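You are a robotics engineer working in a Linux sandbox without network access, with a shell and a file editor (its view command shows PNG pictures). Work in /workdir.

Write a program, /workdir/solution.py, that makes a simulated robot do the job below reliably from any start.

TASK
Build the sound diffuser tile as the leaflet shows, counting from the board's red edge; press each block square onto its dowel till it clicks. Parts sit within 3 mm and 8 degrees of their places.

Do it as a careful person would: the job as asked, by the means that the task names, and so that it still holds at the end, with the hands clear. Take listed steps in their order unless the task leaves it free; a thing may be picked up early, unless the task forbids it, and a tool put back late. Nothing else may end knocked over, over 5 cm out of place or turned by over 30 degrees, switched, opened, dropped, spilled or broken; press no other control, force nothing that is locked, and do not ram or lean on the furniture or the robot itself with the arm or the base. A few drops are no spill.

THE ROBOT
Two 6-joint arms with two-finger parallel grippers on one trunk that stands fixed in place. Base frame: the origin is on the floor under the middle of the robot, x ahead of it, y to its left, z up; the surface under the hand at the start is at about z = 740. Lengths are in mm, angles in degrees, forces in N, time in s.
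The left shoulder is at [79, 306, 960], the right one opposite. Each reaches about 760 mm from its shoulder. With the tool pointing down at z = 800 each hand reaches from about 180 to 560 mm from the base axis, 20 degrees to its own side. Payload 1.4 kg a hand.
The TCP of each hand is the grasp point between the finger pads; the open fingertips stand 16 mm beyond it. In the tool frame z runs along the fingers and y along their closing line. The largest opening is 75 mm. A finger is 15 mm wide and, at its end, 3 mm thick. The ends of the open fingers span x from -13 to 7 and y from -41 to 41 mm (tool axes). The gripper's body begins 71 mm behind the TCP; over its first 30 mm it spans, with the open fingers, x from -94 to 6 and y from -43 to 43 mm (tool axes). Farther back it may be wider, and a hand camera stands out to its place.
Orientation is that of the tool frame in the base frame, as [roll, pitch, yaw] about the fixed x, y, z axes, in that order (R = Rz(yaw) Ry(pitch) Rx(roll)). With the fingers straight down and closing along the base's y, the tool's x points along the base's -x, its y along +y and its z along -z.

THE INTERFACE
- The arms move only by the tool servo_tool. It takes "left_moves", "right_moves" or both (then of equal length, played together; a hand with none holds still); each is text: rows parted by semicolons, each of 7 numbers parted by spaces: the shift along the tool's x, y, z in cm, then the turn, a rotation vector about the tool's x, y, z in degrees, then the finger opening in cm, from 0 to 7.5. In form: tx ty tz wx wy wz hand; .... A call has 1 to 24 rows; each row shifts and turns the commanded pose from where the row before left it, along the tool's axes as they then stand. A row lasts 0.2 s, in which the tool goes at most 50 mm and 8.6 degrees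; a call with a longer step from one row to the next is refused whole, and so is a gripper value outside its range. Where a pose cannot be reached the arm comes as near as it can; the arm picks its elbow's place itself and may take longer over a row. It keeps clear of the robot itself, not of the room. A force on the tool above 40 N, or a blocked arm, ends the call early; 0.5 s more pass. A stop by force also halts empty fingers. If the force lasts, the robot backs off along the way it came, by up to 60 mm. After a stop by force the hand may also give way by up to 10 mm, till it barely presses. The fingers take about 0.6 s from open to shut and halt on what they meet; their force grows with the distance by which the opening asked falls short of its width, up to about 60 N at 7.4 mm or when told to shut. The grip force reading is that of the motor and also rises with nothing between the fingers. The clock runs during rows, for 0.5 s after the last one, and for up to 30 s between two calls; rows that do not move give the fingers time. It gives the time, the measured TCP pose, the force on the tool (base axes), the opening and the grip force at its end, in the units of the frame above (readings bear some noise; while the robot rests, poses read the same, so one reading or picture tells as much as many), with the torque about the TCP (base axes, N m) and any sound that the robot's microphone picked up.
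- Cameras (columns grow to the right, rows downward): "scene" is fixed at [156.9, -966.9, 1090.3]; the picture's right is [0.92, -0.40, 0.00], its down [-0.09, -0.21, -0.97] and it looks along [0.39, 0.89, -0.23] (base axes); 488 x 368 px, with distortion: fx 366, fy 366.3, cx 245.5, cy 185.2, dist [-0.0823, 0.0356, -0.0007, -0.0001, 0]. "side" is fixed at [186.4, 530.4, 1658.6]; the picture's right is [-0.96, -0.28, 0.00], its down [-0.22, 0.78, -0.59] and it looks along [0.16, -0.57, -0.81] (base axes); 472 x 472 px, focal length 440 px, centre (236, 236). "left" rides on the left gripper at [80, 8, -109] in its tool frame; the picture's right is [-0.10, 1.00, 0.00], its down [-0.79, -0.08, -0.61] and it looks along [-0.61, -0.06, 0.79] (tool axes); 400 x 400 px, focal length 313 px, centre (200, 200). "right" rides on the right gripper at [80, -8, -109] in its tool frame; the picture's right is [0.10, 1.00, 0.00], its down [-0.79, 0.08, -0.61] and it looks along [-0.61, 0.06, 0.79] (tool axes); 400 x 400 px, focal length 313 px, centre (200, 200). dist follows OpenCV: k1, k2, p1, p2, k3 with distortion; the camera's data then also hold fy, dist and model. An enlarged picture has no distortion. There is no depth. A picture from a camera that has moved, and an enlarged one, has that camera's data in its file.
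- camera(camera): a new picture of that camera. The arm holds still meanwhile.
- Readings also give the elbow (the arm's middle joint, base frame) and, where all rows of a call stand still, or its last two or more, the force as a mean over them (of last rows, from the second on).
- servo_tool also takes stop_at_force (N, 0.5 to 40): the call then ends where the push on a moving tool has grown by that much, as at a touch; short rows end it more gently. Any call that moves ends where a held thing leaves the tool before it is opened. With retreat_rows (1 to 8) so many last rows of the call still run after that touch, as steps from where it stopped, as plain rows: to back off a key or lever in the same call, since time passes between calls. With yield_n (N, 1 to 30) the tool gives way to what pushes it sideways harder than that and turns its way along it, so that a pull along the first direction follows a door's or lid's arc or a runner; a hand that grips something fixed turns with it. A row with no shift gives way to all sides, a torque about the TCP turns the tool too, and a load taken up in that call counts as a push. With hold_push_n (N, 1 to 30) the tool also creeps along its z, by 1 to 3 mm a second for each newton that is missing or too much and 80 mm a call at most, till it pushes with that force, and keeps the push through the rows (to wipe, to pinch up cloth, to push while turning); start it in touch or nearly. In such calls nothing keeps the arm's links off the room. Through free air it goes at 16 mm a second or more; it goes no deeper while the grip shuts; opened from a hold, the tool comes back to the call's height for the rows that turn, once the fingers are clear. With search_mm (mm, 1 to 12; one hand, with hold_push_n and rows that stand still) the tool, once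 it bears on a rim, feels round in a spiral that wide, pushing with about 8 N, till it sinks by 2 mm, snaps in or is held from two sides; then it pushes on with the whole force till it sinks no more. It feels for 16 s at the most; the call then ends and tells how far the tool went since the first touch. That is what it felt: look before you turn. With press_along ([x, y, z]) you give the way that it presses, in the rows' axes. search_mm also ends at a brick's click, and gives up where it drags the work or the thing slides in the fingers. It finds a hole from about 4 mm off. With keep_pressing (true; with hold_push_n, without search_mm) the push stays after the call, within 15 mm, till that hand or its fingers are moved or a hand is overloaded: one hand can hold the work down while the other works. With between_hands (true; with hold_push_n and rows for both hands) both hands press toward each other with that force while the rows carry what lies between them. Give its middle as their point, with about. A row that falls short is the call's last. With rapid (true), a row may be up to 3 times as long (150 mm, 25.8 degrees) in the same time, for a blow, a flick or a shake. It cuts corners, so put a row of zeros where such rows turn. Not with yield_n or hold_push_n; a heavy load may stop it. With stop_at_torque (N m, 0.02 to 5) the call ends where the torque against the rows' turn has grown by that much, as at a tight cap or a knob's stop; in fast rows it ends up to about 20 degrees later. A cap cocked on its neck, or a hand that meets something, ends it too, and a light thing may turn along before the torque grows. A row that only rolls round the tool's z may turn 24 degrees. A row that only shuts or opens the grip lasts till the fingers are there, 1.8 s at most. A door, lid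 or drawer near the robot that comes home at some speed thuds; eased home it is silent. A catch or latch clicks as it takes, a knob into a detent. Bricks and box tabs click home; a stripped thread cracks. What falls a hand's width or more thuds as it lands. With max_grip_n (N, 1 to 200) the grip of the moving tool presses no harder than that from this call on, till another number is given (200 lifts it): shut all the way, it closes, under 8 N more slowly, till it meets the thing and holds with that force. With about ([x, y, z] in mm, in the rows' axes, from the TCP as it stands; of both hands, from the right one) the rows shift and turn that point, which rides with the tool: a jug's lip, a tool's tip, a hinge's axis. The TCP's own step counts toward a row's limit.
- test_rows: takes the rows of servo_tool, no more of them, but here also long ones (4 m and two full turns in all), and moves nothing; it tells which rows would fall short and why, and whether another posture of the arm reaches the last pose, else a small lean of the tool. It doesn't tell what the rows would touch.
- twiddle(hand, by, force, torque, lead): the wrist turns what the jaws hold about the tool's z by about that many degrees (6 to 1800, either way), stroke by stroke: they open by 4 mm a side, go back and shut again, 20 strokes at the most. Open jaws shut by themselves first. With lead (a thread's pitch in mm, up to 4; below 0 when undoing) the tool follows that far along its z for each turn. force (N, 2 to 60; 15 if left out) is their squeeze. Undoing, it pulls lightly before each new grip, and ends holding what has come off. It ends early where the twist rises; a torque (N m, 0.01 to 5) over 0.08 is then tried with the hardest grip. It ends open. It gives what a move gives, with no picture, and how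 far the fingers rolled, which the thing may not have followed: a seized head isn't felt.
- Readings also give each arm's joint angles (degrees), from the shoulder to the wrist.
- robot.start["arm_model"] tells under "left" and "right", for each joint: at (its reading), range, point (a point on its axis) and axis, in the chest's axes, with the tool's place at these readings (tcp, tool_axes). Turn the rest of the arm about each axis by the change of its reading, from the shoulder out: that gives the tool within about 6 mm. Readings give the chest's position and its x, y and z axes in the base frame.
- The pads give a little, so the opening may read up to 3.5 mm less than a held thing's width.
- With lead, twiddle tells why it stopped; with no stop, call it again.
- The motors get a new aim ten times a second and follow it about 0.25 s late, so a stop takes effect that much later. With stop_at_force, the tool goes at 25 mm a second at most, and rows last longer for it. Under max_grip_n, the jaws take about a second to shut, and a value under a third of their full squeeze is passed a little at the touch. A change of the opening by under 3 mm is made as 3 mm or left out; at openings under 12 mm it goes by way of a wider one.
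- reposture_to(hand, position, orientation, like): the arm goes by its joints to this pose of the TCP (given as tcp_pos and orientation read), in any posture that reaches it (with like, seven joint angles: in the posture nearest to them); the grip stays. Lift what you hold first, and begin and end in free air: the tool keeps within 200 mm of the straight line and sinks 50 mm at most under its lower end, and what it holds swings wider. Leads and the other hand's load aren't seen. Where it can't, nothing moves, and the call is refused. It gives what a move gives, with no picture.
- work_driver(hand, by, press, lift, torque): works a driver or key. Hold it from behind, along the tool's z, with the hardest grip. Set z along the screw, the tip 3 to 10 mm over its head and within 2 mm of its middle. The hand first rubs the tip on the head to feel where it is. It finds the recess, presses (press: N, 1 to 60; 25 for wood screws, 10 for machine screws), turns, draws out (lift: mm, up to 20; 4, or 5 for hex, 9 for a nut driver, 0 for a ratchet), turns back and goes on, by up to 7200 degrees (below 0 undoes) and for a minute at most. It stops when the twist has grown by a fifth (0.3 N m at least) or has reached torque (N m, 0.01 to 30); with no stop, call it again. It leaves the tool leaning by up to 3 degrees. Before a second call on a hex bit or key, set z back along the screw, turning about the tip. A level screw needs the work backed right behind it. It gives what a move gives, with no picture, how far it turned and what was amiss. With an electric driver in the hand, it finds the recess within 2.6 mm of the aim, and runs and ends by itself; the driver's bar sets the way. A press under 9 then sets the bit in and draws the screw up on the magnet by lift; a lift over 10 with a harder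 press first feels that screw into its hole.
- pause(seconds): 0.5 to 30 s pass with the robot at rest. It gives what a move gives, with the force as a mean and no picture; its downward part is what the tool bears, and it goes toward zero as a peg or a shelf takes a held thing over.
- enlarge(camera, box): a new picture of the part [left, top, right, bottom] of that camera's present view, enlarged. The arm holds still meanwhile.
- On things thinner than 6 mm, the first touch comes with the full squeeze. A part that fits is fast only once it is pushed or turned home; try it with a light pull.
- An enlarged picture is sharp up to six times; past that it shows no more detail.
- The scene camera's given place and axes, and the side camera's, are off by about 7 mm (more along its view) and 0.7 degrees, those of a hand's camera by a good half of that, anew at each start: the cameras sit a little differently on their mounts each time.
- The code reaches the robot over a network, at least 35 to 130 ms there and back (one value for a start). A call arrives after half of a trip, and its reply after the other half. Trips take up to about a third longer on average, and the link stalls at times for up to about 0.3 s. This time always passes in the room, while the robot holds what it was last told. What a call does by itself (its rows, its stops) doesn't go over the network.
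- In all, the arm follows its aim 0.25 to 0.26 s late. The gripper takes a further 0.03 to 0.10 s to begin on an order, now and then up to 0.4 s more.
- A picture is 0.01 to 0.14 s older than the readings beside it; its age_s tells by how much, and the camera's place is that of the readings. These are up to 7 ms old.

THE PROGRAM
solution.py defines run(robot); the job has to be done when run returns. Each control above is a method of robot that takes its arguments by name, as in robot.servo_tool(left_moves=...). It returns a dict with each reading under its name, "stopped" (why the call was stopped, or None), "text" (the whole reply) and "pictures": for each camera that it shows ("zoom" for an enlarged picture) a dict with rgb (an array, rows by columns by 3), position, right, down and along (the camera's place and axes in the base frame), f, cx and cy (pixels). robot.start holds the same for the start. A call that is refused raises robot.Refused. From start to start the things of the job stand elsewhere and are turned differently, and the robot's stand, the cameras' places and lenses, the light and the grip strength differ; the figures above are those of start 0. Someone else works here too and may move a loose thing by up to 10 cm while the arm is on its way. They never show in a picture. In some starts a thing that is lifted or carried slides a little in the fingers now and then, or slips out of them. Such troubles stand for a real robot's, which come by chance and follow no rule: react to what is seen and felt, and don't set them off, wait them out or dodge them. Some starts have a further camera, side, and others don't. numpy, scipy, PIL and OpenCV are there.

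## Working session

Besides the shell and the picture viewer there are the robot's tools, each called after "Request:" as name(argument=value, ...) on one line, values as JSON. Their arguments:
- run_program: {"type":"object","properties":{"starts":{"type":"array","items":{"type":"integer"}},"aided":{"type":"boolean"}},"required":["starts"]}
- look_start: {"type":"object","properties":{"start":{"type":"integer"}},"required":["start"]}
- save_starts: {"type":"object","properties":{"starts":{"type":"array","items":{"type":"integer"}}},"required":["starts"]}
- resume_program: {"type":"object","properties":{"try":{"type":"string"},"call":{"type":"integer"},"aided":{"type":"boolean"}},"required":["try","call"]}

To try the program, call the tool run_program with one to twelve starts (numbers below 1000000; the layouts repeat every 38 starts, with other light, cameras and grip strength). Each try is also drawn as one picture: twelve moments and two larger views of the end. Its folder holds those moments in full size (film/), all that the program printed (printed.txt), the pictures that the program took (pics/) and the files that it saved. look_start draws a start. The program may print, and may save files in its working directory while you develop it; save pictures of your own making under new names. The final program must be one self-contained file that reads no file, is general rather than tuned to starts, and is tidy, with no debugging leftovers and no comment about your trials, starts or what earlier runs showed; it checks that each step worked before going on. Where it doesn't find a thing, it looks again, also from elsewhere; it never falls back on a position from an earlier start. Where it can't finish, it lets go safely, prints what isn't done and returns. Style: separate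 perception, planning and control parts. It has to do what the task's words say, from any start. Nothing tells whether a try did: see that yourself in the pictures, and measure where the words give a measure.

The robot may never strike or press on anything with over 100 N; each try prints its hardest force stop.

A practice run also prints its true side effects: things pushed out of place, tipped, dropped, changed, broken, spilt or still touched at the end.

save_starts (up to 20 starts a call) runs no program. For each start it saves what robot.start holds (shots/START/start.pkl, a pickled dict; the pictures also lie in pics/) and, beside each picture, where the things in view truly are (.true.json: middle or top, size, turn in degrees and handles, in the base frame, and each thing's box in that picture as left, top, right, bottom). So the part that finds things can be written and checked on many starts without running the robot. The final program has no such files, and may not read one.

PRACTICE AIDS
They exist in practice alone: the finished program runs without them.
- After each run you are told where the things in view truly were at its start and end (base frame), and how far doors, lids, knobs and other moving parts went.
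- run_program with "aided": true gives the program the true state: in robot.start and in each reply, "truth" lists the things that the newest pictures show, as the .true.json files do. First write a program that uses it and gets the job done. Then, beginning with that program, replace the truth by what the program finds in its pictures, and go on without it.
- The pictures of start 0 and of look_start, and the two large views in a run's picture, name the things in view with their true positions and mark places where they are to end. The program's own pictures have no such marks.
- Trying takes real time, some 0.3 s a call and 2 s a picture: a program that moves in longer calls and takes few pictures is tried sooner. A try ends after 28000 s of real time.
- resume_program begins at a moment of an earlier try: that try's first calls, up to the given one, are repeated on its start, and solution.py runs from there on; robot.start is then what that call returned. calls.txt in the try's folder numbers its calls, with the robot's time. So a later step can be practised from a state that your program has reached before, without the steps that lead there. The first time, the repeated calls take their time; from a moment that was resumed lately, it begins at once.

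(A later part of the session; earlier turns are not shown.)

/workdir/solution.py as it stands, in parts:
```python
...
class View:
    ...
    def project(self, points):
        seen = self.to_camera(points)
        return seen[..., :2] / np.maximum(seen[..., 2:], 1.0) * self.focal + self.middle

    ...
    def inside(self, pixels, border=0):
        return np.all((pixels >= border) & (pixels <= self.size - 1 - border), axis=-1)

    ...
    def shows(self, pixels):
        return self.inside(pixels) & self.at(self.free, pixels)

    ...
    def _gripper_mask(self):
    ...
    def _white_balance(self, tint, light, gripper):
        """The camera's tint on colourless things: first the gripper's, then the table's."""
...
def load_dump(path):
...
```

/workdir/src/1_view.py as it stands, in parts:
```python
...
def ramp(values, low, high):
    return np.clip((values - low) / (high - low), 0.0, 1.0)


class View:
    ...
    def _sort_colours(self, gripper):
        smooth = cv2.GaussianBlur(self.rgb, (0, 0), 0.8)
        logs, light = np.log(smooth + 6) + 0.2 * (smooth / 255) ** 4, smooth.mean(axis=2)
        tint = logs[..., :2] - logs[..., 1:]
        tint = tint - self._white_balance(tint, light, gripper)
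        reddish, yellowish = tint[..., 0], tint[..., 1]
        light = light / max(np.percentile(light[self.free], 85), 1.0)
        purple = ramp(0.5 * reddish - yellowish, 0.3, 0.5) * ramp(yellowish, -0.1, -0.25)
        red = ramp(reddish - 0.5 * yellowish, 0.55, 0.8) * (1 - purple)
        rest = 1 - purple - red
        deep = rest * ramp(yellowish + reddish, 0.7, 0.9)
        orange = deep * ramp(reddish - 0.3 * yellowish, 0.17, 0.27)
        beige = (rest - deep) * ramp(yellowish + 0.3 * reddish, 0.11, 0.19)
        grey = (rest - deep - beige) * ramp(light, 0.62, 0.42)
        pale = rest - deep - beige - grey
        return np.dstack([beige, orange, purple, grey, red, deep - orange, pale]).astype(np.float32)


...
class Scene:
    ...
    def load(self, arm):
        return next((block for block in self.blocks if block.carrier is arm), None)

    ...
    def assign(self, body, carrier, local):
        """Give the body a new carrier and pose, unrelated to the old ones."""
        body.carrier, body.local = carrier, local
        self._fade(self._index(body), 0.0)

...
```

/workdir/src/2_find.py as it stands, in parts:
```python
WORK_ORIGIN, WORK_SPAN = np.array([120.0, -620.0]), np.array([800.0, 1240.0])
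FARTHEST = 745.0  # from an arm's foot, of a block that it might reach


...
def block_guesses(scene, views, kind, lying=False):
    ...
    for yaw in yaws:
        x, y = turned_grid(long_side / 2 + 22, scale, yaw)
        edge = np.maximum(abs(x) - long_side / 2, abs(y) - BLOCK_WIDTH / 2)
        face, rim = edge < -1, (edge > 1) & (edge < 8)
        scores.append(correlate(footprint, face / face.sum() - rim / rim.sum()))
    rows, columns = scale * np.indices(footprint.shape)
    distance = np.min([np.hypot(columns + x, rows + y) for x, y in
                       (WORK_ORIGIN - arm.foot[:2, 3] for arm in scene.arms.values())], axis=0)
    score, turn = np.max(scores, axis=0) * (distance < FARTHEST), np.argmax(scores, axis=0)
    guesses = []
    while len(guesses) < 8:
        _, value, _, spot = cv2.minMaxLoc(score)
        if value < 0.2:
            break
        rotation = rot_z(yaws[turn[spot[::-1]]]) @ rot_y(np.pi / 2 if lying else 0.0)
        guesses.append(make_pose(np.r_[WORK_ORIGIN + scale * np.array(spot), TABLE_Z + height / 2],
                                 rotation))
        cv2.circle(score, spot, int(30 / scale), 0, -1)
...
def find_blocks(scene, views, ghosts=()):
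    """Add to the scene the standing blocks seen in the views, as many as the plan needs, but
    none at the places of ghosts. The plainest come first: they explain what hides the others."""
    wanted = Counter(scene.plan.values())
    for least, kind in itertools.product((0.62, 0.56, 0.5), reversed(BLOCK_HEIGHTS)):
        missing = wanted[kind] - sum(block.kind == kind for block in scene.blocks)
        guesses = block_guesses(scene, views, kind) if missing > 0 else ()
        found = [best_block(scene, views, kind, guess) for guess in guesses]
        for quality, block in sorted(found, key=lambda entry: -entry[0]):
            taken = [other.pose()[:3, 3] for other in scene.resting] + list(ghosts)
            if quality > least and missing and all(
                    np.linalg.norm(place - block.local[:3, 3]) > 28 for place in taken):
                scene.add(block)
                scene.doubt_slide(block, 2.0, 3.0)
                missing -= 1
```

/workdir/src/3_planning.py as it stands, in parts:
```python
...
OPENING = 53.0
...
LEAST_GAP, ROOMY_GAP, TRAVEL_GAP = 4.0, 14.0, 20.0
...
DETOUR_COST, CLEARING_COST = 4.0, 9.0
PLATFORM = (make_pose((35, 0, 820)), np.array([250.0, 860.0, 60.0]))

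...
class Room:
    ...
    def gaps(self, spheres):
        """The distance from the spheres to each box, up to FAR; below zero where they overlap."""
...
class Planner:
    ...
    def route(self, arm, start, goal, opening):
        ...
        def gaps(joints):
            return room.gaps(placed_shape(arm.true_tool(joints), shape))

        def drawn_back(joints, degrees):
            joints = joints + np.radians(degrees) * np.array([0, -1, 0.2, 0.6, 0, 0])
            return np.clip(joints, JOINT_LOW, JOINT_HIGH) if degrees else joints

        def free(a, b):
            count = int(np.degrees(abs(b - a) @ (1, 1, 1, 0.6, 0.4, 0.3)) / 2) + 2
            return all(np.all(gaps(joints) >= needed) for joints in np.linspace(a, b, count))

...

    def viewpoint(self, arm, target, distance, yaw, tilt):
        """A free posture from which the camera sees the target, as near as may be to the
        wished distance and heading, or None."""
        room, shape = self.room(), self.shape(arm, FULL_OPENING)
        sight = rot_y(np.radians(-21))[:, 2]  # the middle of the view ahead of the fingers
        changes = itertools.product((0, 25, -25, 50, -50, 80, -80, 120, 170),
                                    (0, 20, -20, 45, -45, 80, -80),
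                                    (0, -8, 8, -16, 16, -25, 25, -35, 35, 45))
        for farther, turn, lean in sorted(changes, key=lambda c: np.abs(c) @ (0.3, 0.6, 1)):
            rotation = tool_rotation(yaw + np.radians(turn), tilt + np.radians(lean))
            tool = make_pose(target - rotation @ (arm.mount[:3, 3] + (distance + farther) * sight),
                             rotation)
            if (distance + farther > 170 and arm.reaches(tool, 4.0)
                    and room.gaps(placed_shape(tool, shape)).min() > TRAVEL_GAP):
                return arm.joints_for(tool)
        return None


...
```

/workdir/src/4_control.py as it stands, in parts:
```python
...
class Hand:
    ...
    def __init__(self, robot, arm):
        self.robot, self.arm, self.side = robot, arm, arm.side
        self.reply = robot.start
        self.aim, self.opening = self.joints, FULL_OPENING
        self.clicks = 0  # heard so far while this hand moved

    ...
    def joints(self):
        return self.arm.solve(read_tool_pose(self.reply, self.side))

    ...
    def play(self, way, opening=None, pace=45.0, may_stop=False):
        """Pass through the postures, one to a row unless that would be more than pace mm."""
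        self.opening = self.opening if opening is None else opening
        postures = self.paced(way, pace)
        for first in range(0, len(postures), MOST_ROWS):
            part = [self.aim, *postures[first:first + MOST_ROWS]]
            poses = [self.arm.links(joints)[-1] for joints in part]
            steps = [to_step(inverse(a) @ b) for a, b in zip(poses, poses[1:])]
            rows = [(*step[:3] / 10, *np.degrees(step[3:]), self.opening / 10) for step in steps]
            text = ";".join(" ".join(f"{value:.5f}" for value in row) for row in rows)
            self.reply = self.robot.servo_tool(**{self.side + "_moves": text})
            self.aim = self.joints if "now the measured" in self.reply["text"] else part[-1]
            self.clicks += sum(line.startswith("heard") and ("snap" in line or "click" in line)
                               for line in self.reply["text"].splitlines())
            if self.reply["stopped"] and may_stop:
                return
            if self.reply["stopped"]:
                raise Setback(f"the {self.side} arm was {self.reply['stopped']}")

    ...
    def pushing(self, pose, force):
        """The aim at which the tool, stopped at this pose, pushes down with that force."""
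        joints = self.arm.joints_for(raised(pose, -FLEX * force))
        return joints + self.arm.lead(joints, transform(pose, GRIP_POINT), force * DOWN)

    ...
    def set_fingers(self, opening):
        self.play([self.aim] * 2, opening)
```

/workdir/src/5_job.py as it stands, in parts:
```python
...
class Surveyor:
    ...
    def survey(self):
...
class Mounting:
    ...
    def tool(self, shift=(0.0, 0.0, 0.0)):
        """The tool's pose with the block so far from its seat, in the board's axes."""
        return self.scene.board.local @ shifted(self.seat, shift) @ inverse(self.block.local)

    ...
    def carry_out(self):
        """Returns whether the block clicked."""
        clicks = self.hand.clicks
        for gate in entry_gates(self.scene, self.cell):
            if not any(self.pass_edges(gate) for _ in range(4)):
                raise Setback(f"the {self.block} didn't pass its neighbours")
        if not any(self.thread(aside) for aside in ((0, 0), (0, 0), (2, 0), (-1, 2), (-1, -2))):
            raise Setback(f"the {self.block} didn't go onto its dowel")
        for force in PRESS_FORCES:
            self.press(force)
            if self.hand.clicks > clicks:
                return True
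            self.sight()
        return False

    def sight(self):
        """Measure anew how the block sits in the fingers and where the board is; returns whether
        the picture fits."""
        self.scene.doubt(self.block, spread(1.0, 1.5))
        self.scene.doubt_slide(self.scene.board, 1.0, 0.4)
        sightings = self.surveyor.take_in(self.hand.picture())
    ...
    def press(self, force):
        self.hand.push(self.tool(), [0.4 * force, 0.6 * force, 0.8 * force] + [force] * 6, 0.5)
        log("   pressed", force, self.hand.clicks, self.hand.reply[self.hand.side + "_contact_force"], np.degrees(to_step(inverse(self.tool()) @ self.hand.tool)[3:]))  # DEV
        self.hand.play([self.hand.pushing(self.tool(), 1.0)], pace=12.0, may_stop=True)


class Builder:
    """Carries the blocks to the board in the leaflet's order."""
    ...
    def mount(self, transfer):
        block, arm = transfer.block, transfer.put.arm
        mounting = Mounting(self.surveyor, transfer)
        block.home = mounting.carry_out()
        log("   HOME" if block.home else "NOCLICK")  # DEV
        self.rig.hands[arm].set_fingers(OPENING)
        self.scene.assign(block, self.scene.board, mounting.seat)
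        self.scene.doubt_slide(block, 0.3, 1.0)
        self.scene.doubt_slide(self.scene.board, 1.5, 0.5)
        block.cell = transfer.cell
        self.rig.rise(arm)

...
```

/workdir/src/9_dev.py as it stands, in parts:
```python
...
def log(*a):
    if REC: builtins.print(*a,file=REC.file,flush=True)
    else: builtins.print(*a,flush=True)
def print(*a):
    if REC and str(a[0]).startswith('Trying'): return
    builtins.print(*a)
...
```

```bash
cd /workdir && cat src/9_dev.py dev/build.py dev/rep.py dev/t3.py dev/t2.py dev/crop.py dev/show.py; ls runs; du -sh runs; df -h . | tail -1
```

```text
import pickle, time
np.set_printoptions(precision=1, suppress=True, linewidth=200)
cv2.setNumThreads(1)
REC=None
import builtins
def log(*a):
    if REC: builtins.print(*a,file=REC.file,flush=True)
    else: builtins.print(*a,flush=True)
def print(*a):
    if REC and str(a[0]).startswith('Trying'): return
    builtins.print(*a)
def clock(): return REC.clock if REC else 0
class Recorder:
    def __init__(s,robot):
        global REC; REC=s
        s.robot=robot; s.start=robot.start; s.Refused=robot.Refused; s.file=open('log.txt','w'); s.clock=0; s.n=0; s.k=0; s.pics={}; s.last=None
        os.makedirs('dump',exist_ok=True)
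    known=None; tcp=[]; held=[]
    def monitor(s,r):
        if 'left_tcp_pos' in r: s.held=s.tcp; s.tcp=[np.array(r[k+'_tcp_pos']) for k in SIDES if 20<r[k+'_grip_width']<50]
        T=r.get('truth') or []
        if s.known is None: s.known=list(s.start.get('truth') or [])
        for t in T:
            c=np.array(t['centre'])
            if any(k['name']==t['name'] and np.linalg.norm(c-k['centre'])<3.5 and abs(k['tilt']-t['tilt'])<4 for k in s.known): continue
            s.known.append(t)
            if not any(np.linalg.norm(c-p)<60 for p in s.tcp+s.held) or 'board' in t['name']: log('MOVED',s.n,s.clock,t['name'],t['centre'],t['yaw'],t['tilt'])
    def __getattr__(s,name):
        def call(**kw):
            s.n+=1
            try: r=getattr(s.robot,name)(**kw)
            except s.Refused as e: log('!! refused',s.n,name,e); raise
            s.clock=r.get('clock',s.clock)
            s.reply=r; s.monitor(r)
            if name=='camera': s.last=r
            else:
                extra=[l for l in r['text'].split('\n') if l and not l.startswith(('left','right','chest','clock','heard: snap','stops so far','head pan'))]
                if extra or r['stopped']: log('!!',s.n,s.clock,r['stopped'],extra)
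            return r
        return call
def truth_of(b,view):
    P=b.pose(view.tool); T=[t for t in view.truth or [] if t['name'].startswith(b.kind if isinstance(b,Block) else 'dowel')]
    return min(T,key=lambda t:np.linalg.norm(t['centre']-P[:3,3])) if T else None
def state(scene):
    nm=lambda c: None if c is None else 'board' if c is scene.board else c.side
    return dict(cov=scene.covariance.copy(),plan=scene.plan,dowels=scene.board and scene.board.dowels,arms={k:(a.errors.copy(),a.neutral,a.mount) for k,a in scene.arms.items()},
        bodies=[(getattr(b,'kind',type(b).__name__),b.local,nm(b.carrier),b.slot,getattr(b,'cell',None)) for b in scene.bodies])
def load_dump(path):
    d=pickle.load(open(path,'rb')); S=d['state']; sc=Scene(pickle.load(open('/workdir/shots/0/start.pkl','rb')))
    sc.covariance=S['cov']; sc.plan=S['plan']
    for k,a in sc.arms.items(): a.errors,a.neutral,a.mount=S['arms'][k]
    for kind,local,c,slot,cell in S['bodies']:
        if kind=='Board': b=sc.board=Board(local); b.dowels=S['dowels']
        elif kind=='Leaflet': b=sc.leaflet=Leaflet(local)
        else: b=Block(kind,local); b.cell=cell
        b.slot=slot; b.carrier=sc.board if c=='board' else sc.arms.get(c); sc.bodies.append(b)
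    v=View(sc.arms[d['side']],d['picture'],d['opening']); v.truth=d['truth']; v.tool,v.camera=d['poses']
    return sc,v
def dump(tag,scene,view,sightings=None):
    if not REC: return
    L=scene.load(view.arm)
    if L and tag=='before': REC.grip=L.local
    if L and tag=='after':
        d=to_step(inverse(REC.grip)@L.local)
        if np.linalg.norm(d[:3])>2.5 or np.linalg.norm(d[3:])>.04: log('SLID',REC.k,REC.n,d[:3],np.degrees(d[3:]))
    if tag!='after':
        REC.k+=1
        pickle.dump(dict(state=state(scene),picture=view.picture,side=view.arm.side,opening=view.opening,truth=view.truth,poses=(view.tool,view.camera)),open('dump/%03d_%s.pkl'%(REC.k,tag),'wb'))
    for b,s in (sightings or {}).items():
        if s.doubtful:
            t=truth_of(b,view) if not isinstance(b,Leaflet) else None
            log('   see',REC.k,'call',REC.n,'BAD' if s.bad else 'ok' if s.good else 'weak',getattr(b,'kind',type(b).__name__),'held' if isinstance(b.carrier,ArmModel) else getattr(b,'cell',''),b.pose(view.tool)[:3,3],s.area,'%.2f'%s.colour,s.marks,'%.2f'%s.edges,t and (t['centre'],t['tilt']))

def overlay(scene, view, scale=1):
    im=cv2.resize(view.rgb[...,::-1].astype(np.uint8),None,fx=scale,fy=scale,interpolation=cv2.INTER_CUBIC)
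    b=scene.present(view)
    m=EdgeMatch(view,b,b,view.opening>70) if b else None
    if m and len(m.point):
        m.search(2*m.slack)
        for p,ok in zip(m.pixel,(m.weight>0)&(abs(m.misses())<m.slack)):
            cv2.circle(im,tuple(np.rint(((p+.5)*scale-.5)*16).astype(int).tolist()),16,(0,255,0) if ok else (255,0,255),-1,cv2.LINE_AA,4)
    return im
PAL=np.array([(120,200,230),(0,120,255),(200,0,150),(50,50,50),(0,0,220),(0,160,0),(255,255,255)],np.float32)
def classes(view): return (view.colours@PAL*(0.5+0.5*view.free[...,None])).astype(np.uint8)
def sheet(ims,cols,name='/workdir/view/a.png'):
    ims=list(ims)
    while len(ims)%cols: ims.append(ims[0]*0)
    cv2.imwrite(name,np.vstack([np.hstack(ims[i:i+cols]) for i in range(0,len(ims),cols)]))
import glob,sys,re
src=''.join(open(f).read() for f in sorted(glob.glob('/workdir/src/[0-8]*.py')))
if 'final' in sys.argv:
    src=''.join(l for l in src.splitlines(True) if not l.rstrip().endswith('# DEV'))
else:
    src='import os\nos.environ["OPENBLAS_NUM_THREADS"]="1"\n'+src+open('/workdir/src/9_dev.py').read()
    for a in sys.argv[1:]: src+='\n\n'+open(a).read()
open('/workdir/solution.py','w').write(src.rstrip()+'\n')
import sys,glob,re
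for d in sorted(glob.glob('/workdir/runs/%s_*'%sys.argv[1])):
    L=open(d+'/log.txt').read().split('\n'); n=lambda k: sum(k in l for l in L)
    print(d.split('/')[-1],[l[5:21] for l in L if l.startswith('plan')],'transfers',n('TRANSFER'),'home',n('HOME'),'gates',n('   gate'),'stuck',sum(float(l.split()[-1].strip(']') or l.split()[-2])>-3 for l in L if l.startswith('   gate')),'thread',n('thread 4'),n('thread 10'),'press',n('pressed'),'doubt',n('   see'))
    E=[re.sub(r' +',' ',l).replace('[ ','[').replace('.0,',',')[:150] for l in L if l.startswith(('MOVED','SETBACK','!!','SLID','NOCLICK','NOTE'))]
    for l in E[:int(sys.argv[2]) if len(sys.argv)>2 else 10]: print('    ',l)
import sys,glob; sys.path.insert(0,'/workdir')
import solution as S
from solution import *
for run in sys.argv[1:]:
    fs=sorted(glob.glob('/workdir/runs/%s/dump/*survey.pkl'%run))
    sc,_=load_dump(fs[-1]); views=[]; T={}
    for f in fs:
        d=pickle.load(open(f,'rb')); v=View(sc.arms[d['side']],d['picture'],d['opening']); v.tool,v.camera=d['poses']; views.append(v)
        for t in d['truth']: T[t['name'].split()[0],tuple(t['centre'])]=1
    for b in sc.blocks: sc.remove(b)
    out=[]
    off=[np.array(c[:2]) for k,c in T if k=='dowel'][0]-sc.board.local[:2,3]
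    def lg(_,kind,xy,q):
        e=min([np.hypot(*(xy+off-c[:2])) for k,c in T if k==kind]); out.append((1-(len(sc.blocks)>0 and sc.blocks[-1].kind=='beige' or bool(out) and out[-1][0]==0),kind,xy,q,e))
    S.log=lg; t=time.time()
    find_blocks(sc,views,Counter(sc.plan.values()))
    print(run,len(sc.blocks),'%.0fs'%(time.time()-t),'true:',' '.join('%s%.2f%s'%(k[0],q,'*'*(l<.6)) for l,k,xy,q,e in out if e<9),'| false:',' '.join('%s%.2f(%d,%d)'%(k[0],q,*xy) for l,k,xy,q,e in out if e>=9 and q>.25))
import sys; sys.path.insert(0,'/workdir'); sys.path.insert(0,'/workdir/dev')
from solution import *
from summ import things
def scene_of(s):
    st=pickle.load(open(f'shots/{s}/start.pkl','rb')); sc=Scene(st)
    for t in things(s):
        c=np.array(t['centre']); R=rot_z(np.radians(t['yaw']))
        if 'board' in t['name']: c[2]=750; sc.board=Board(make_pose(c,R)); sc.add(sc.board)
        else:
            k=t['name'].split()[0]; c[2]=740+BLOCK_HEIGHTS[k]/2; sc.add(Block(k,make_pose(c,R)))
    ax=rot_z(-np.pi/2)@rot_x(np.pi/2-LEAFLET_LEAN)
    sc.leaflet=Leaflet(make_pose(np.r_[sc.board.local[:2,3]+(135,0),740]+ax[:,1]*148,ax)); sc.add(sc.leaflet)
    # keep the leaflet off the far blocks
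    for b in sc.blocks:
        d=b.local[:2,3]-sc.board.local[:2,3]
        if d[0]>120 and abs(b.local[1,3]-sc.leaflet.local[1,3])<262: sc.leaflet.local[1,3]=b.local[1,3]-np.sign(d[1])*262
    N=dict(P='purple',B='beige',G='grey',O='orange')
    sc.plan={c:N[k] for c,k in zip(CELLS,'PBGOBGOPO-PBGOBG') if k!='-'}
    return sc
if __name__=='__main__':
  for s in map(int,sys.argv[1:]):
    sc=scene_of(s); pl=Planner(sc); sq=Sequencer(sc,pl); out=[]; t0=time.time(); tm=0
    for n in range(40):
        todo=[c for c in sc.plan if not any(b.cell==c for b in sc.blocks)]
        if not todo: break
        kind=min((sc.plan[c] for c in todo),key=BLOCK_HEIGHTS.get)
        t1=time.time(); t=sq.next_transfer(kind,[c for c in todo if sc.plan[c]==kind]); tm=max(tm,time.time()-t1)
        if t is None: out.append('FAIL '+kind+str([b.local[:2,3] for b in sc.loose if b.kind==kind])); break
        out.append(('' if t.cell else '*')+t.block.kind[0]+t.take.arm.side[0].upper()+'%.0f'%np.degrees(heading(t.take.tool)[1]))
        if t.cell: sc.assign(t.block,sc.board,inverse(sc.board.local)@t.target); t.block.cell=t.cell
        else: t.block.local=t.target; t.block.detours+=1
    print(s,' '.join(out),'t%.0f/%.1f'%(time.time()-t0,tm),flush=True)
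import sys,glob; sys.path.insert(0,'/workdir')
from solution import *
# args: run:x,y,z ...   crops of the best survey views round that point
rows=[]
for a in sys.argv[1:]:
    run,p=a.split(':'); p=np.array(eval(p),float); c=[]
    for f in sorted(glob.glob('/workdir/runs/%s/dump/*survey.pkl'%run)):
        sc,v=load_dump(f); u=v.project(p)
        if v.shows(u) and v.inside(u,15): c.append((np.linalg.norm((v.camera[:3,3]-p)*(1,1,.6)),sc,v,u))
    c.sort(key=lambda e:e[0]); row=[]
    for _,sc,v,u in c[:3]:
        for im in (overlay(sc,v,2),cv2.resize(classes(v),None,fx=2,fy=2)):
            row.append(cv2.getRectSubPix(im,(180,180),tuple(2*u)))
    rows+=row+[np.zeros((180,180,3),np.uint8)]*(6-len(row))
sheet(rows,6)
import sys,glob; sys.path.insert(0,'/workdir')
from solution import *
run=glob.glob(f'/workdir/runs/{sys.argv[1]}')[0]; ims=[]; cl='c' in sys.argv; big=2 if 'big' in sys.argv else 1
for k in sys.argv[2:]:
    if not k.isdigit(): continue
    f=glob.glob(run+'/dump/%03d_*'%int(k))[0]; sc,v=load_dump(f)
    if 'raw' not in sys.argv: S=sc.observe(v)
    im=overlay(sc,v,big); cv2.putText(im,k,(5,390*big),0,.7,(0,255,255),2); ims.append(im)
    if cl: ims.append(cv2.resize(classes(v),None,fx=big,fy=big))
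sheet(ims,min(len(ims),4//big))
002_start1
004_start0
005_start0
006_start0
006_start1
006_start11
006_start23
006_start4
006_start6
007_start0
008_start0
009_start0
009_start19
009_start9
010_start2
010_start4
010_start6
010_start9
011_start0
011_start1
011_start11
011_start2
011_start23
011_start25
011_start4
011_start9
012_start4
012_start9
013_start0
013_start9
014_start0
014_start9
015_start1
015_start11
015_start3
015_start5
2.5G	runs
/dev/vda        252G  4.4G   77G   6% /
```

```bash
cd /workdir && sed -i 's/find_blocks(sc,views,Counter(sc.plan.values()))/find_blocks(sc,views)/' dev/t3.py && sed -n 100,112p src/1_view.py && python3 dev/rep.py 015 && tail -30 runs/015_start1/log.txt | cut -c1-200; for d in runs/*; do echo -n "$(basename $d):$(ls $d/dump/*survey.pkl 2>/dev/null | wc -l) "; done
```

```text
            near = tints[np.linalg.norm(tints - neutral, axis=1) < 0.1]
            if len(near) < 400:
                return self.arm.neutral
            neutral = near.mean(axis=0)
        self.arm.neutral = 0.7 * self.arm.neutral + 0.3 * neutral
        return neutral

    def _sort_colours(self, gripper):
        smooth = cv2.GaussianBlur(self.rgb, (0, 0), 0.8)
        logs, light = np.log(smooth + 6) + 0.2 * (smooth / 255) ** 4, smooth.mean(axis=2)
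        tint = logs[..., :2] - logs[..., 1:]
        tint = tint - self._white_balance(tint, light, gripper)
        reddish, yellowish = tint[..., 0], tint[..., 1]
015_start1 ['pbgobgopo-pbgobg'] transfers 6 home 3 gates 1 stuck 0 thread 3 0 press 4 doubt 0
     !! 104 198.5 None ['heard: pop']
     SETBACK 325.3 168 no free way for the right arm
     SETBACK 327.0 170 no free way for the right arm
     SETBACK 328.7 172 no free way for the right arm
     SETBACK 330.5 174 no free way for the right arm
     SETBACK 332.4 176 no free way for the right arm
     SETBACK 334.3 178 no free way for the right arm
015_start11 ['pbgobgopo-pbgobg'] transfers 17 home 15 gates 23 stuck 0 thread 16 1 press 15 doubt 5
015_start3 ['pbgobgopo-pbgobg'] transfers 0 home 0 gates 0 stuck 0 thread 0 0 press 0 doubt 0
015_start5 ['pbgobgopo-pbgobg'] transfers 15 home 15 gates 24 stuck 1 thread 15 0 press 15 doubt 8
   sight [-1.8  0.7 18.8] tile 250 0.94
   settle 1 [-0.6 -1.2  0.2]
   thread 4.0 [ 0.9 -1.4  0.5]
   pressed 21.0 1 [-1.4, -0.8, 20.5] [ 0.7 -0.   0.2]
   sight [ 0.4 -0.1  0.4] tile 241 0.93
   pressed 24.0 2 [-0.8, -0.8, 24.2] [ 0.6 -0.4  0.5]
!! 104 198.5 None ['heard: pop']
   HOME
TRANSFER 201.7 106 beige block [485.5 181.1] left [-40.6  15. ] (2, 3) [ 0.6 15. ]
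   settle 1 [-0.3 -0.5  0.7]
   destination tile 349 0.93
   sight [-2.1  0.6 16.3] tile 279 0.87
   settle 2 [0.7 0.2 0.3]
   thread 4.0 [0.3 1.  0.8]
   pressed 21.0 1 [-3.0, 4.5, 20.0] [-0.4  0.2  0.2]
   HOME
TRANSFER 248.4 129 grey block [ 298.3 -283.3] left [-87.2  40. ] [485. 172.] [-90.  40.]
   settle 0 [-0.8  0.3  1.5]
   destination tile 53 0.74
TRANSFER 277.7 144 beige block [ 205.9 -311. ] right [ -5.5 -20. ] [ 225. -308.] [-90. -20.]
   settle 0 [0.4 0.3 0.1]
   destination tile 0 0.00
TRANSFER 310.9 159 beige block [ 226.7 -307.6] right [-90.3   8. ] (3, 2) [90.6  8. ]
   settle 1 [-1.4 -0.2 -0.1]
SETBACK 325.3 168 no free way for the right arm
SETBACK 327.0 170 no free way for the right arm
SETBACK 328.7 172 no free way for the right arm
SETBACK 330.5 174 no free way for the right arm
SETBACK 332.4 176 no free way for the right arm
SETBACK 334.3 178 no free way for the right arm
002_start1:0 004_start0:0 005_start0:0 006_start0:0 006_start1:0 006_start11:0 006_start23:0 006_start4:0 006_start6:0 007_start0:0 008_start0:0 009_start0:0 009_start19:0 009_start9:0 010_start2:20 010_start4:20 010_start6:0 010_start9:0 011_start0:20 011_start1:20 011_start11:20 011_start2:20 011_start23:20 011_start25:20 011_start4:20 011_start9:20 012_start4:20 012_start9:20 013_start0:20 013_start9:20 014_start0:20 014_start9:20 015_start1:24 015_start11:24 015_start3:24 015_start5:24 
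```

```bash
cd /workdir && (python3 dev/t3.py 015_start1 015_start3 011_start0 011_start2 011_start23 > /tmp/a.txt &  python3 dev/t3.py 015_start11 015_start5 011_start25 012_start4 014_start9 > /tmp/b.txt; wait); cat /tmp/a.txt /tmp/b.txt
```

```text
015_start1 15 16s true: g0.80 g0.77 g0.71 g0.78 p0.85 p0.89 p0.87 o0.78 o0.80 o0.69 o0.74 b0.78 b0.81 b0.87 b0.87 | false: g0.38(137,-422)
015_start3 13 41s true: g0.83 g0.85 g0.72 p0.83 p0.81 p0.81 o0.79 o0.81 o0.76 o0.43 b0.88 b0.86 b0.85 b0.89 o0.43* o0.43* | false: g0.30(130,-421) g0.28(638,104) g0.30(130,-421) g0.35(634,97) g0.30(130,-421) g0.35(634,97)
011_start0 15 13s true: g0.82 g0.86 g0.88 g0.87 p0.83 p0.84 p0.73 o0.84 o0.72 o0.73 o0.66 b0.83 b0.88 b0.89 b0.78 | false: 
011_start2 15 14s true: g0.74 g0.74 g0.79 g0.87 p0.68 p0.79 p0.66 o0.69 o0.70 o0.77 o0.73 b0.72 b0.86 b0.84 b0.79 | false: 
011_start23 15 14s true: g0.83 g0.87 g0.87 g0.83 p0.72 p0.83 p0.74 o0.78 o0.64 o0.77 o0.80 b0.86 b0.85 b0.85 b0.82 | false: g0.45(775,264) g0.48(741,261)
015_start11 15 16s true: g0.85 g0.85 g0.87 g0.75 p0.76 p0.87 p0.81 o0.83 o0.80 o0.77 o0.70 b0.86 b0.83 b0.80 b0.83 | false: 
015_start5 15 25s true: g0.87 g0.73 g0.82 p0.79 p0.78 p0.75 o0.77 o0.68 o0.72 o0.80 b0.86 b0.84 b0.85 b0.85 g0.85* | false: 
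011_start25 15 19s true: g0.77 g0.84 g0.87 p0.87 p0.72 p0.73 o0.73 o0.63 o0.76 o0.79 b0.84 b0.86 b0.87 b0.87 g0.87* | false: g0.28(595,-110) b0.42(168,20)
012_start4 15 18s true: g0.78 g0.83 g0.80 g0.83 p0.80 p0.86 p0.81 o0.69 o0.70 o0.79 o0.73 b0.86 b0.86 b0.74 b0.75 | false: g0.28(690,104)
014_start9 15 16s true: g0.79 g0.71 g0.73 g0.70 p0.76 p0.82 p0.73 o0.66 o0.70 o0.79 o0.71 b0.88 b0.82 b0.86 b0.83 | false: 
```

```bash
cd /workdir && grep guess runs/015_start3/log.txt | head -40 | awk '{printf "%s ", $0}' | sed 's/guess//g'; python3 - <<'E'
import pickle,glob
T={}
for f in glob.glob('/workdir/runs/015_start3/dump/*survey.pkl'):
    for t in pickle.load(open(f,'rb'))['truth']: T[t['name'].split()[0],tuple(t['centre'])]=1
print([k for k in T if k[0] in('orange','grey','dowel')])
E
```

```text
 grey [ 456.7 -318.4] 0.83  grey [450.3  74. ] 0.86  grey [ 133.2 -421.4] 0.3  grey [137.6 198.5] 0.22  grey [ 135.6 -138.2] 0.08  grey [136.8  55. ] 0.21  grey [637.5 103.4] 0.33  grey [136.2 136. ] 0.18  purple [340.8 129.9] 0.82  purple [ 253.4 -256.5] 0.81  purple [284.8  61.3] 0.79  orange [384.3  53. ] 0.78  orange [ 365.8 -257. ] 0.8  orange [ 329.  -344.5] 0.77  orange [265.  170.8] 0.41  beige [ 226.5 -131.9] 0.88  beige [231.8 -12.4] 0.86  beige [ 463.8 -252.6] 0.85  beige [515.2 201. ] 0.88  beige [407.4 244.1] 0.1  beige [ 179.5 -356.6] 0.09  beige [736.5  44.4] 0.15  beige [ 352.6 -337.9] 0.01  grey [ 131.5 -422.2] 0.3  grey [136.4 198.4] 0.22  grey [ 134.1 -137.8] 0.08  grey [136.6  54.8] 0.22  grey [633.6  98. ] 0.31  grey [135.3 132.2] 0.21  grey [135.3  88.6] 0.2  grey [ 639.3 -386.4] 0.74  orange [265.3 170.9] 0.41  grey [ 131.3 -421.8] 0.3  grey [136.4 198.4] 0.22  grey [ 134.1 -137.8] 0.08  grey [136.6  54.8] 0.22  grey [633.6  98. ] 0.31  grey [135.3 132.2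] 0.21  grey [135.3  88.6] 0.2  grey [136.  168.3] 0.12 [('dowel', (393.0, -93.0, 756.0)), ('grey', (654.0, -381.0, 792.0)), ('orange', (379.0, -253.0, 767.0)), ('grey', (460.0, 78.0, 792.0)), ('orange', (275.0, 173.0, 767.0)), ('orange', (395.0, 56.0, 767.0)), ('grey', (470.0, -314.0, 792.0)), ('orange', (343.0, -341.0, 767.0)), ('grey', (413.0, 232.0, 792.0))]
```

```bash
cd /workdir && python3 dev/crop.py 015_start3:265,171,770 015_start3:403,229,800 015_start5:$(python3 - <<'E'
import re
L=[l for l in open('/workdir/runs/015_start5/log.txt') if l.startswith('guess grey') and float(l.split()[-1])>0.6]
v=re.findall(r'-?\d+\.\d*',L[-1]); print('%s,%s,800'%(v[0],v[1]))
E
)
```

```text
(no output)
```

View /workdir/view/a.png

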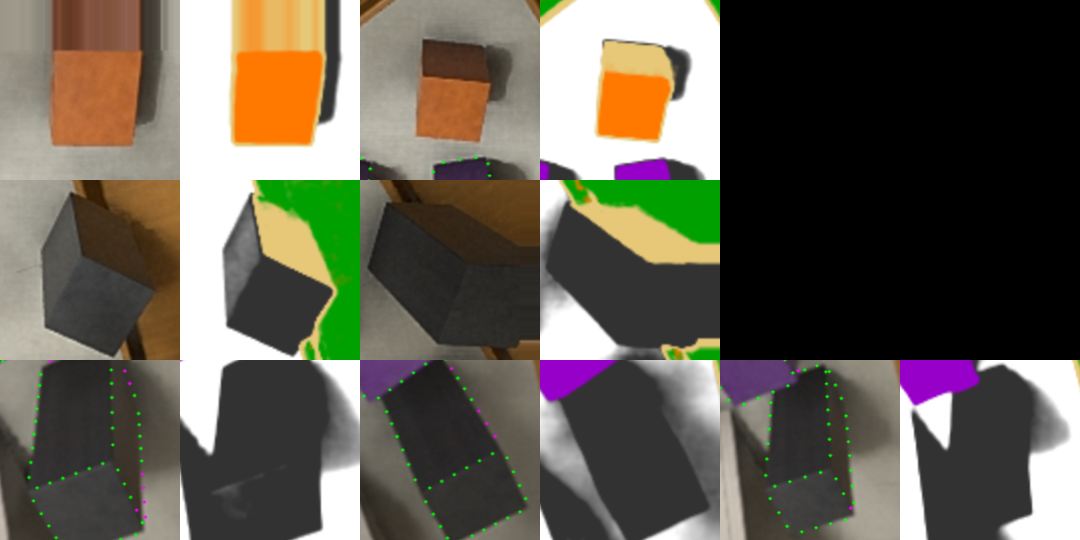

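```bash
cd /workdir && cat > /tmp/p.py <<'E'
import sys,glob; sys.path.insert(0,'/workdir')
from solution import *
for p in ((265,171,755),(403,229,770)):
  for f in sorted(glob.glob('/workdir/runs/015_start3/dump/*survey.pkl')):
    sc,v=load_dump(f); u=v.project(np.array(p,float))
    if not(v.shows(u) and v.inside(u,15)): continue
    smooth = cv2.GaussianBlur(v.rgb, (0, 0), 0.8)
    logs, light = np.log(smooth + 6) + 0.2 * (smooth / 255) ** 4, smooth.mean(axis=2)
    tint = logs[..., :2] - logs[..., 1:]; tint=tint-v._white_balance(tint,light,v._gripper_mask()); light/=np.percentile(light[v.free],85)
    yy,xx=np.indices(light.shape); m=(np.hypot(xx-u[0],yy-u[1])<22)&(cv2.erode(v.colours[...,0],np.ones((5,5)))>.7)
    if m.sum(): print(p,m.sum(),np.round(tint[m].mean(0)*100),light[m].mean())
E
python3 /tmp/p.py; cat dev/lab.py
```

```text
(265, 171, 755) 297 [39. 25.] 0.33304635
(403, 229, 770) 470 [27. 38.] 0.25933373
(403, 229, 770) 294 [26. 32.] 0.20879307
import sys,glob; sys.path.insert(0,'/workdir')
from solution import *
def labelled(sc,v,n=150,rng=np.random.default_rng(0)):
    """-> dict class -> pixel indices"""
    bodies=sc.present(v); L=render(v,bodies,1); out={}
    yy,xx=np.mgrid[:400,:400]; rays=v.rays(np.c_[xx.ravel(),yy.ravel()].astype(float)); eye=v.camera[:3,3]
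    def plane(z): 
        t=(z-eye[2])/np.minimum(rays[:,2],-1e-3); return (eye+rays*t[:,None])
    B=transform(inverse(sc.board.local),plane(760)).reshape(400,400,3); Tb=(plane(740)-sc.board.local[:3,3]).reshape(400,400,3)
    M={}
    for i,b in enumerate(bodies):
        if isinstance(b,Block): M[b.kind]=M.get(b.kind,False)|(L==i)
        elif b is sc.board:
            dw=np.zeros((400,400),np.uint8); dc=np.zeros((400,400),np.uint8)
            for c in b.dowels:
                p=v.project(transform(b.local,cell_point(c,6)+box_corners((10,10,14)))); cv2.fillConvexPoly(dw,cv2.convexHull(np.rint(p).astype(np.int32)),1)
                p=v.project(transform(b.local,cell_point(c,6)+box_corners((5.5,5.5,11)))); cv2.fillConvexPoly(dc,cv2.convexHull(np.rint(p).astype(np.int32)),1)
            red=(abs(B[...,0])<100)&(B[...,1]>86.6)&(B[...,1]<100)
            M['board']=(L==i)&~red&(dw==0); M['red']=(L==i)&red&(dw==0); M['dowel']=(L==i)&(dc>0)
    M['table']=(L<0)&(Tb[...,0]>-160)&(Tb[...,0]<115)&(abs(Tb[...,1])<290)&(Tb[...,0]+sc.board.local[0,3]>230)
    for k,m in M.items():
        m=cv2.erode((m&v.free).astype(np.uint8),np.ones((5,5) if k in('red','dowel') else (7,7),np.uint8))
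        idx=np.flatnonzero(m)
        if len(idx)>10: out[k]=rng.choice(idx,min(n,len(idx)//10+1))
    return out
CL=dict(beige=(0,200,200),board=(120,160,200),orange=(0,120,255),purple=(200,0,150),grey=(50,50,50),red=(0,0,220),dowel=(0,160,0),table=(255,150,0))
def scatter(sets,xr,yr,title='',size=400):
    im=np.full((size,size,3),255,np.uint8)
    X=lambda x:((x-xr[0])/(xr[1]-xr[0])*size); Y=lambda y:((yr[1]-y)/(yr[1]-yr[0])*size)
    for g in np.arange(np.ceil(xr[0]/xr[2])*xr[2],xr[1],xr[2]): cv2.line(im,(int(X(g)),0),(int(X(g)),size),(220,220,220)); cv2.putText(im,'%g'%round(g,2),(int(X(g)),size-4),0,.35,(0,0,0))
    for g in np.arange(np.ceil(yr[0]/yr[2])*yr[2],yr[1],yr[2]): cv2.line(im,(0,int(Y(g))),(size,int(Y(g))),(220,220,220)); cv2.putText(im,'%g'%round(g,2),(2,int(Y(g))),0,.35,(0,0,0))
    P=np.concatenate([np.c_[X(x),Y(y),np.tile(CL[k],(len(x),1))] for k,x,y in sets]).astype(int); np.random.shuffle(P)
    P=P[np.all((P[:,:2]>=0)&(P[:,:2]<size),1)]; im[P[:,1],P[:,0]]=P[:,2:]
    cv2.putText(im,title,(40,14),0,.5,(0,0,0)); return im
```

```bash
cd /workdir && python3 - <<'E'
import re
def sub(f,a,b):
    s=open(f).read(); assert s.count(a)==1,(f,a,s.count(a)); open(f,'w').write(s.replace(a,b))
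sub('src/1_view.py','''        return np.dstack([beige, orange, purple, grey, red, deep - orange, pale]).astype(np.float32)
''','''        brown = beige * ramp(light, 0.5, 0.38)  # may also be orange in shade, or grey mirroring wood
        rusty = brown * ramp(reddish - 0.7 * yellowish, 0.05, 0.15)
        return np.dstack([beige, orange + rusty, purple, grey + brown - rusty, red, deep - orange,
                          pale]).astype(np.float32)
''')
sub('src/2_find.py','''FARTHEST = 745.0  # from an arm's foot, of a block that it might reach
''','''NEAREST_X = 172.0  # of a block in front of the robot's platform
FARTHEST = 745.0  # from an arm's foot, of a block that it might reach
''')
sub('src/2_find.py','''    score, turn = np.max(scores, axis=0) * (distance < FARTHEST), np.argmax(scores, axis=0)
''','''    score = np.max(scores, axis=0) * (distance < FARTHEST) * (WORK_ORIGIN[0] + columns > NEAREST_X)
    turn = np.argmax(scores, axis=0)
''')
sub('src/2_find.py','if missing > 0 else ()','if missing > 0 and views else ()')
sub('src/3_planning.py','''PLATFORM = (''','''HIGH_POSTURES = np.radians([(-12, -10, 22, 0), (12, -27, 15, 0)])  # of the four middle joints
PLATFORM = (''')
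s=open('src/3_planning.py').read()
a=s.index('        def drawn_back'); b=s.index('    def viewpoint')
s=s[:a]+'''        def free(a, b, needed):
            count = int(np.degrees(abs(b - a) @ (1, 1, 1, 0.6, 0.4, 0.3)) / 2) + 2
            return all(np.all(gaps(joints) >= needed) for joints in np.linspace(a, b, count))

        def lifted(joints, needed):
            """The posture itself, and those reached from it on the way to a high posture."""
            postures = [joints + share * np.r_[0, high - joints[1:5], 0]
                        for share, high in itertools.product((0.2, 0.45, 0.7, 1), HIGH_POSTURES)]
            return [joints] + [posture for posture in postures if free(joints, posture, needed)]

        for gap in (TRAVEL_GAP, 2 * LEAST_GAP):
            needed = np.minimum(np.minimum(gaps(start), gaps(goal)) - 2, gap)
            if free(start, goal, needed):
                return [goal]
            ways = [(start, first, second, goal) for first, second in
                    itertools.product(lifted(start, needed), lifted(goal, needed))]
            for way in sorted(ways, key=lambda way: np.linalg.norm(np.diff(way, axis=0), axis=1).sum()):
                if free(way[1], way[2], needed):
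                    return [b for a, b in zip(way, way[1:]) if b is not a]
        return None

'''+s[b:]
open('src/3_planning.py','w').write(s)
E
python3 dev/build.py; (python3 dev/t3.py 015_start1 015_start3 011_start0 011_start2 011_start23 > /tmp/a.txt &  python3 dev/t3.py 015_start11 015_start5 011_start25 012_start4 014_start9 > /tmp/b.txt; wait); cat /tmp/a.txt /tmp/b.txt; grep -h heard runs/*/log.txt runs/*/printed.txt | sed 's/.*heard/heard/' | sort | uniq -c | head
```

```text
015_start1 15 10s true: g0.80 g0.77 g0.72 g0.77 p0.86 p0.89 p0.87 o0.88 o0.85 o0.82 o0.71 b0.78 b0.81 b0.87 b0.87 | false: g0.34(581,119) g0.28(618,104)
015_start3 15 13s true: g0.83 g0.78 g0.86 g0.72 p0.83 p0.81 p0.81 o0.61 o0.77 o0.81 o0.85 b0.88 b0.86 b0.85 b0.89 o0.61* | false: g0.45(635,95) g0.47(713,110)
011_start0 15 12s true: g0.82 g0.86 g0.87 g0.88 p0.83 p0.84 p0.73 o0.85 o0.83 o0.85 o0.68 b0.83 b0.88 b0.89 b0.78 | false: 
011_start2 15 10s true: g0.75 g0.74 g0.78 g0.87 p0.68 p0.79 p0.66 o0.70 o0.82 o0.75 o0.77 b0.72 b0.86 b0.84 b0.79 | false: g0.39(651,149) g0.30(713,164)
011_start23 15 14s true: g0.83 g0.87 g0.87 g0.83 p0.72 p0.83 p0.74 o0.85 o0.70 o0.79 o0.81 b0.85 b0.85 b0.85 b0.81 | false: g0.47(775,264) g0.50(741,260)
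015_start11 15 11s true: g0.85 g0.87 g0.85 g0.75 p0.76 p0.86 p0.81 o0.84 o0.79 o0.80 o0.70 b0.86 b0.83 b0.80 b0.83 | false: g0.31(179,137) g0.26(675,82) g0.30(189,155) b0.27(229,177)
015_start5 15 12s true: g0.87 g0.73 g0.82 g0.77 p0.78 p0.80 p0.75 o0.71 o0.81 o0.79 o0.83 b0.86 b0.84 b0.85 b0.85 | false: 
011_start25 15 17s true: g0.78 g0.87 g0.85 p0.87 p0.72 p0.73 o0.63 o0.78 o0.79 o0.80 b0.84 b0.86 b0.87 b0.87 g0.87* | false: g0.33(596,-108) b0.43(173,21) g0.26(784,-133)
012_start4 15 17s true: g0.80 g0.83 g0.80 g0.84 p0.80 p0.86 p0.81 o0.80 o0.71 o0.81 o0.77 b0.86 b0.86 b0.74 b0.75 | false: g0.28(690,104)
014_start9 15 15s true: g0.79 g0.71 g0.73 g0.69 p0.75 p0.82 p0.73 o0.76 o0.75 o0.69 o0.81 b0.88 b0.82 b0.86 b0.82 | false: g0.26(761,61)
      2 heard: pop']
      1 heard: snap', 'stopped in row 12 (right hand): it sank and bears again, or is held from two sides; the commanded pose is now the measured one']
      2 heard: snap']
      2 heard: thud', 'stops so far: 1']
      1 heard: thud', 'stops so far: 4']
      1 heard: thud', 'stops so far: 5, the hardest at 40 N']
      1 heard: thud']
      2 heard: thud, thud', 'stops so far: 1']
      1 heard: thud, thud']
      1 heard: thud, thud, thud, thud']
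```

```bash
cd /workdir && cat > dev/ed.py <<'E'
def sub(f,a,b):
    f='/workdir/src/'+f; s=open(f).read(); assert s.count(a)==1,(f,a,s.count(a)); open(f,'w').write(s.replace(a,b))
def cut(f,a,b,new):
    f='/workdir/src/'+f; s=open(f).read(); assert s.count(a)==1,(f,a,s.count(a)); i=s.index(a); j=s.index(b,i+1) if b else len(s); open(f,'w').write(s[:i]+new+s[j:])
E
python3 - <<'E'
import sys; sys.path.insert(0,'dev')
from ed import *
sub('4_control.py','''            self.clicks += sum(line.startswith("heard") and ("snap" in line or "click" in line)
                               for line in self.reply["text"].splitlines())
''','''            for line in self.reply["text"].splitlines():
                if line.startswith("heard"):
                    self.clicks += line.count("snap") + line.count("click") - line.count("pop")
''')
sub('4_control.py','''# heard so far while this hand moved''','''# heard while this hand moved, less the pops of blocks that came off again''')
sub('5_job.py','''        """Returns whether the block clicked."""
''','''        """Returns, with the block let go, whether it clicked."""
''')
sub('5_job.py','''            if self.hand.clicks > clicks:
                return True
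            self.sight()
        return False
''','''            if self.hand.clicks > clicks:
                self.let_go()
                if self.hand.clicks > clicks:
                    return True
                self.hand.set_fingers(0.0)
            self.hand.play([self.hand.pushing(self.tool(), 1.0)], pace=12.0, may_stop=True)
            self.sight()
        self.let_go()
        return False
''')
sub('5_job.py','''  # DEV
        self.hand.play([self.hand.pushing(self.tool(), 1.0)], pace=12.0, may_stop=True)

''','''  # DEV

    def let_go(self):
        """Open while still pushing a little: a light pull would take the block off again."""
        self.hand.play([self.hand.pushing(self.tool(), 7.0)], pace=12.0, may_stop=True)
        self.hand.play([self.hand.pushing(self.tool(), force) for force in (6, 5, 3, 1, 0)], OPENING)

''')
sub('5_job.py','''        self.rig.hands[arm].set_fingers(OPENING)
        self.scene.assign(block, self.scene.board''','''        self.scene.assign(block, self.scene.board''')
E
python3 dev/build.py
```

```text
(no output)
```

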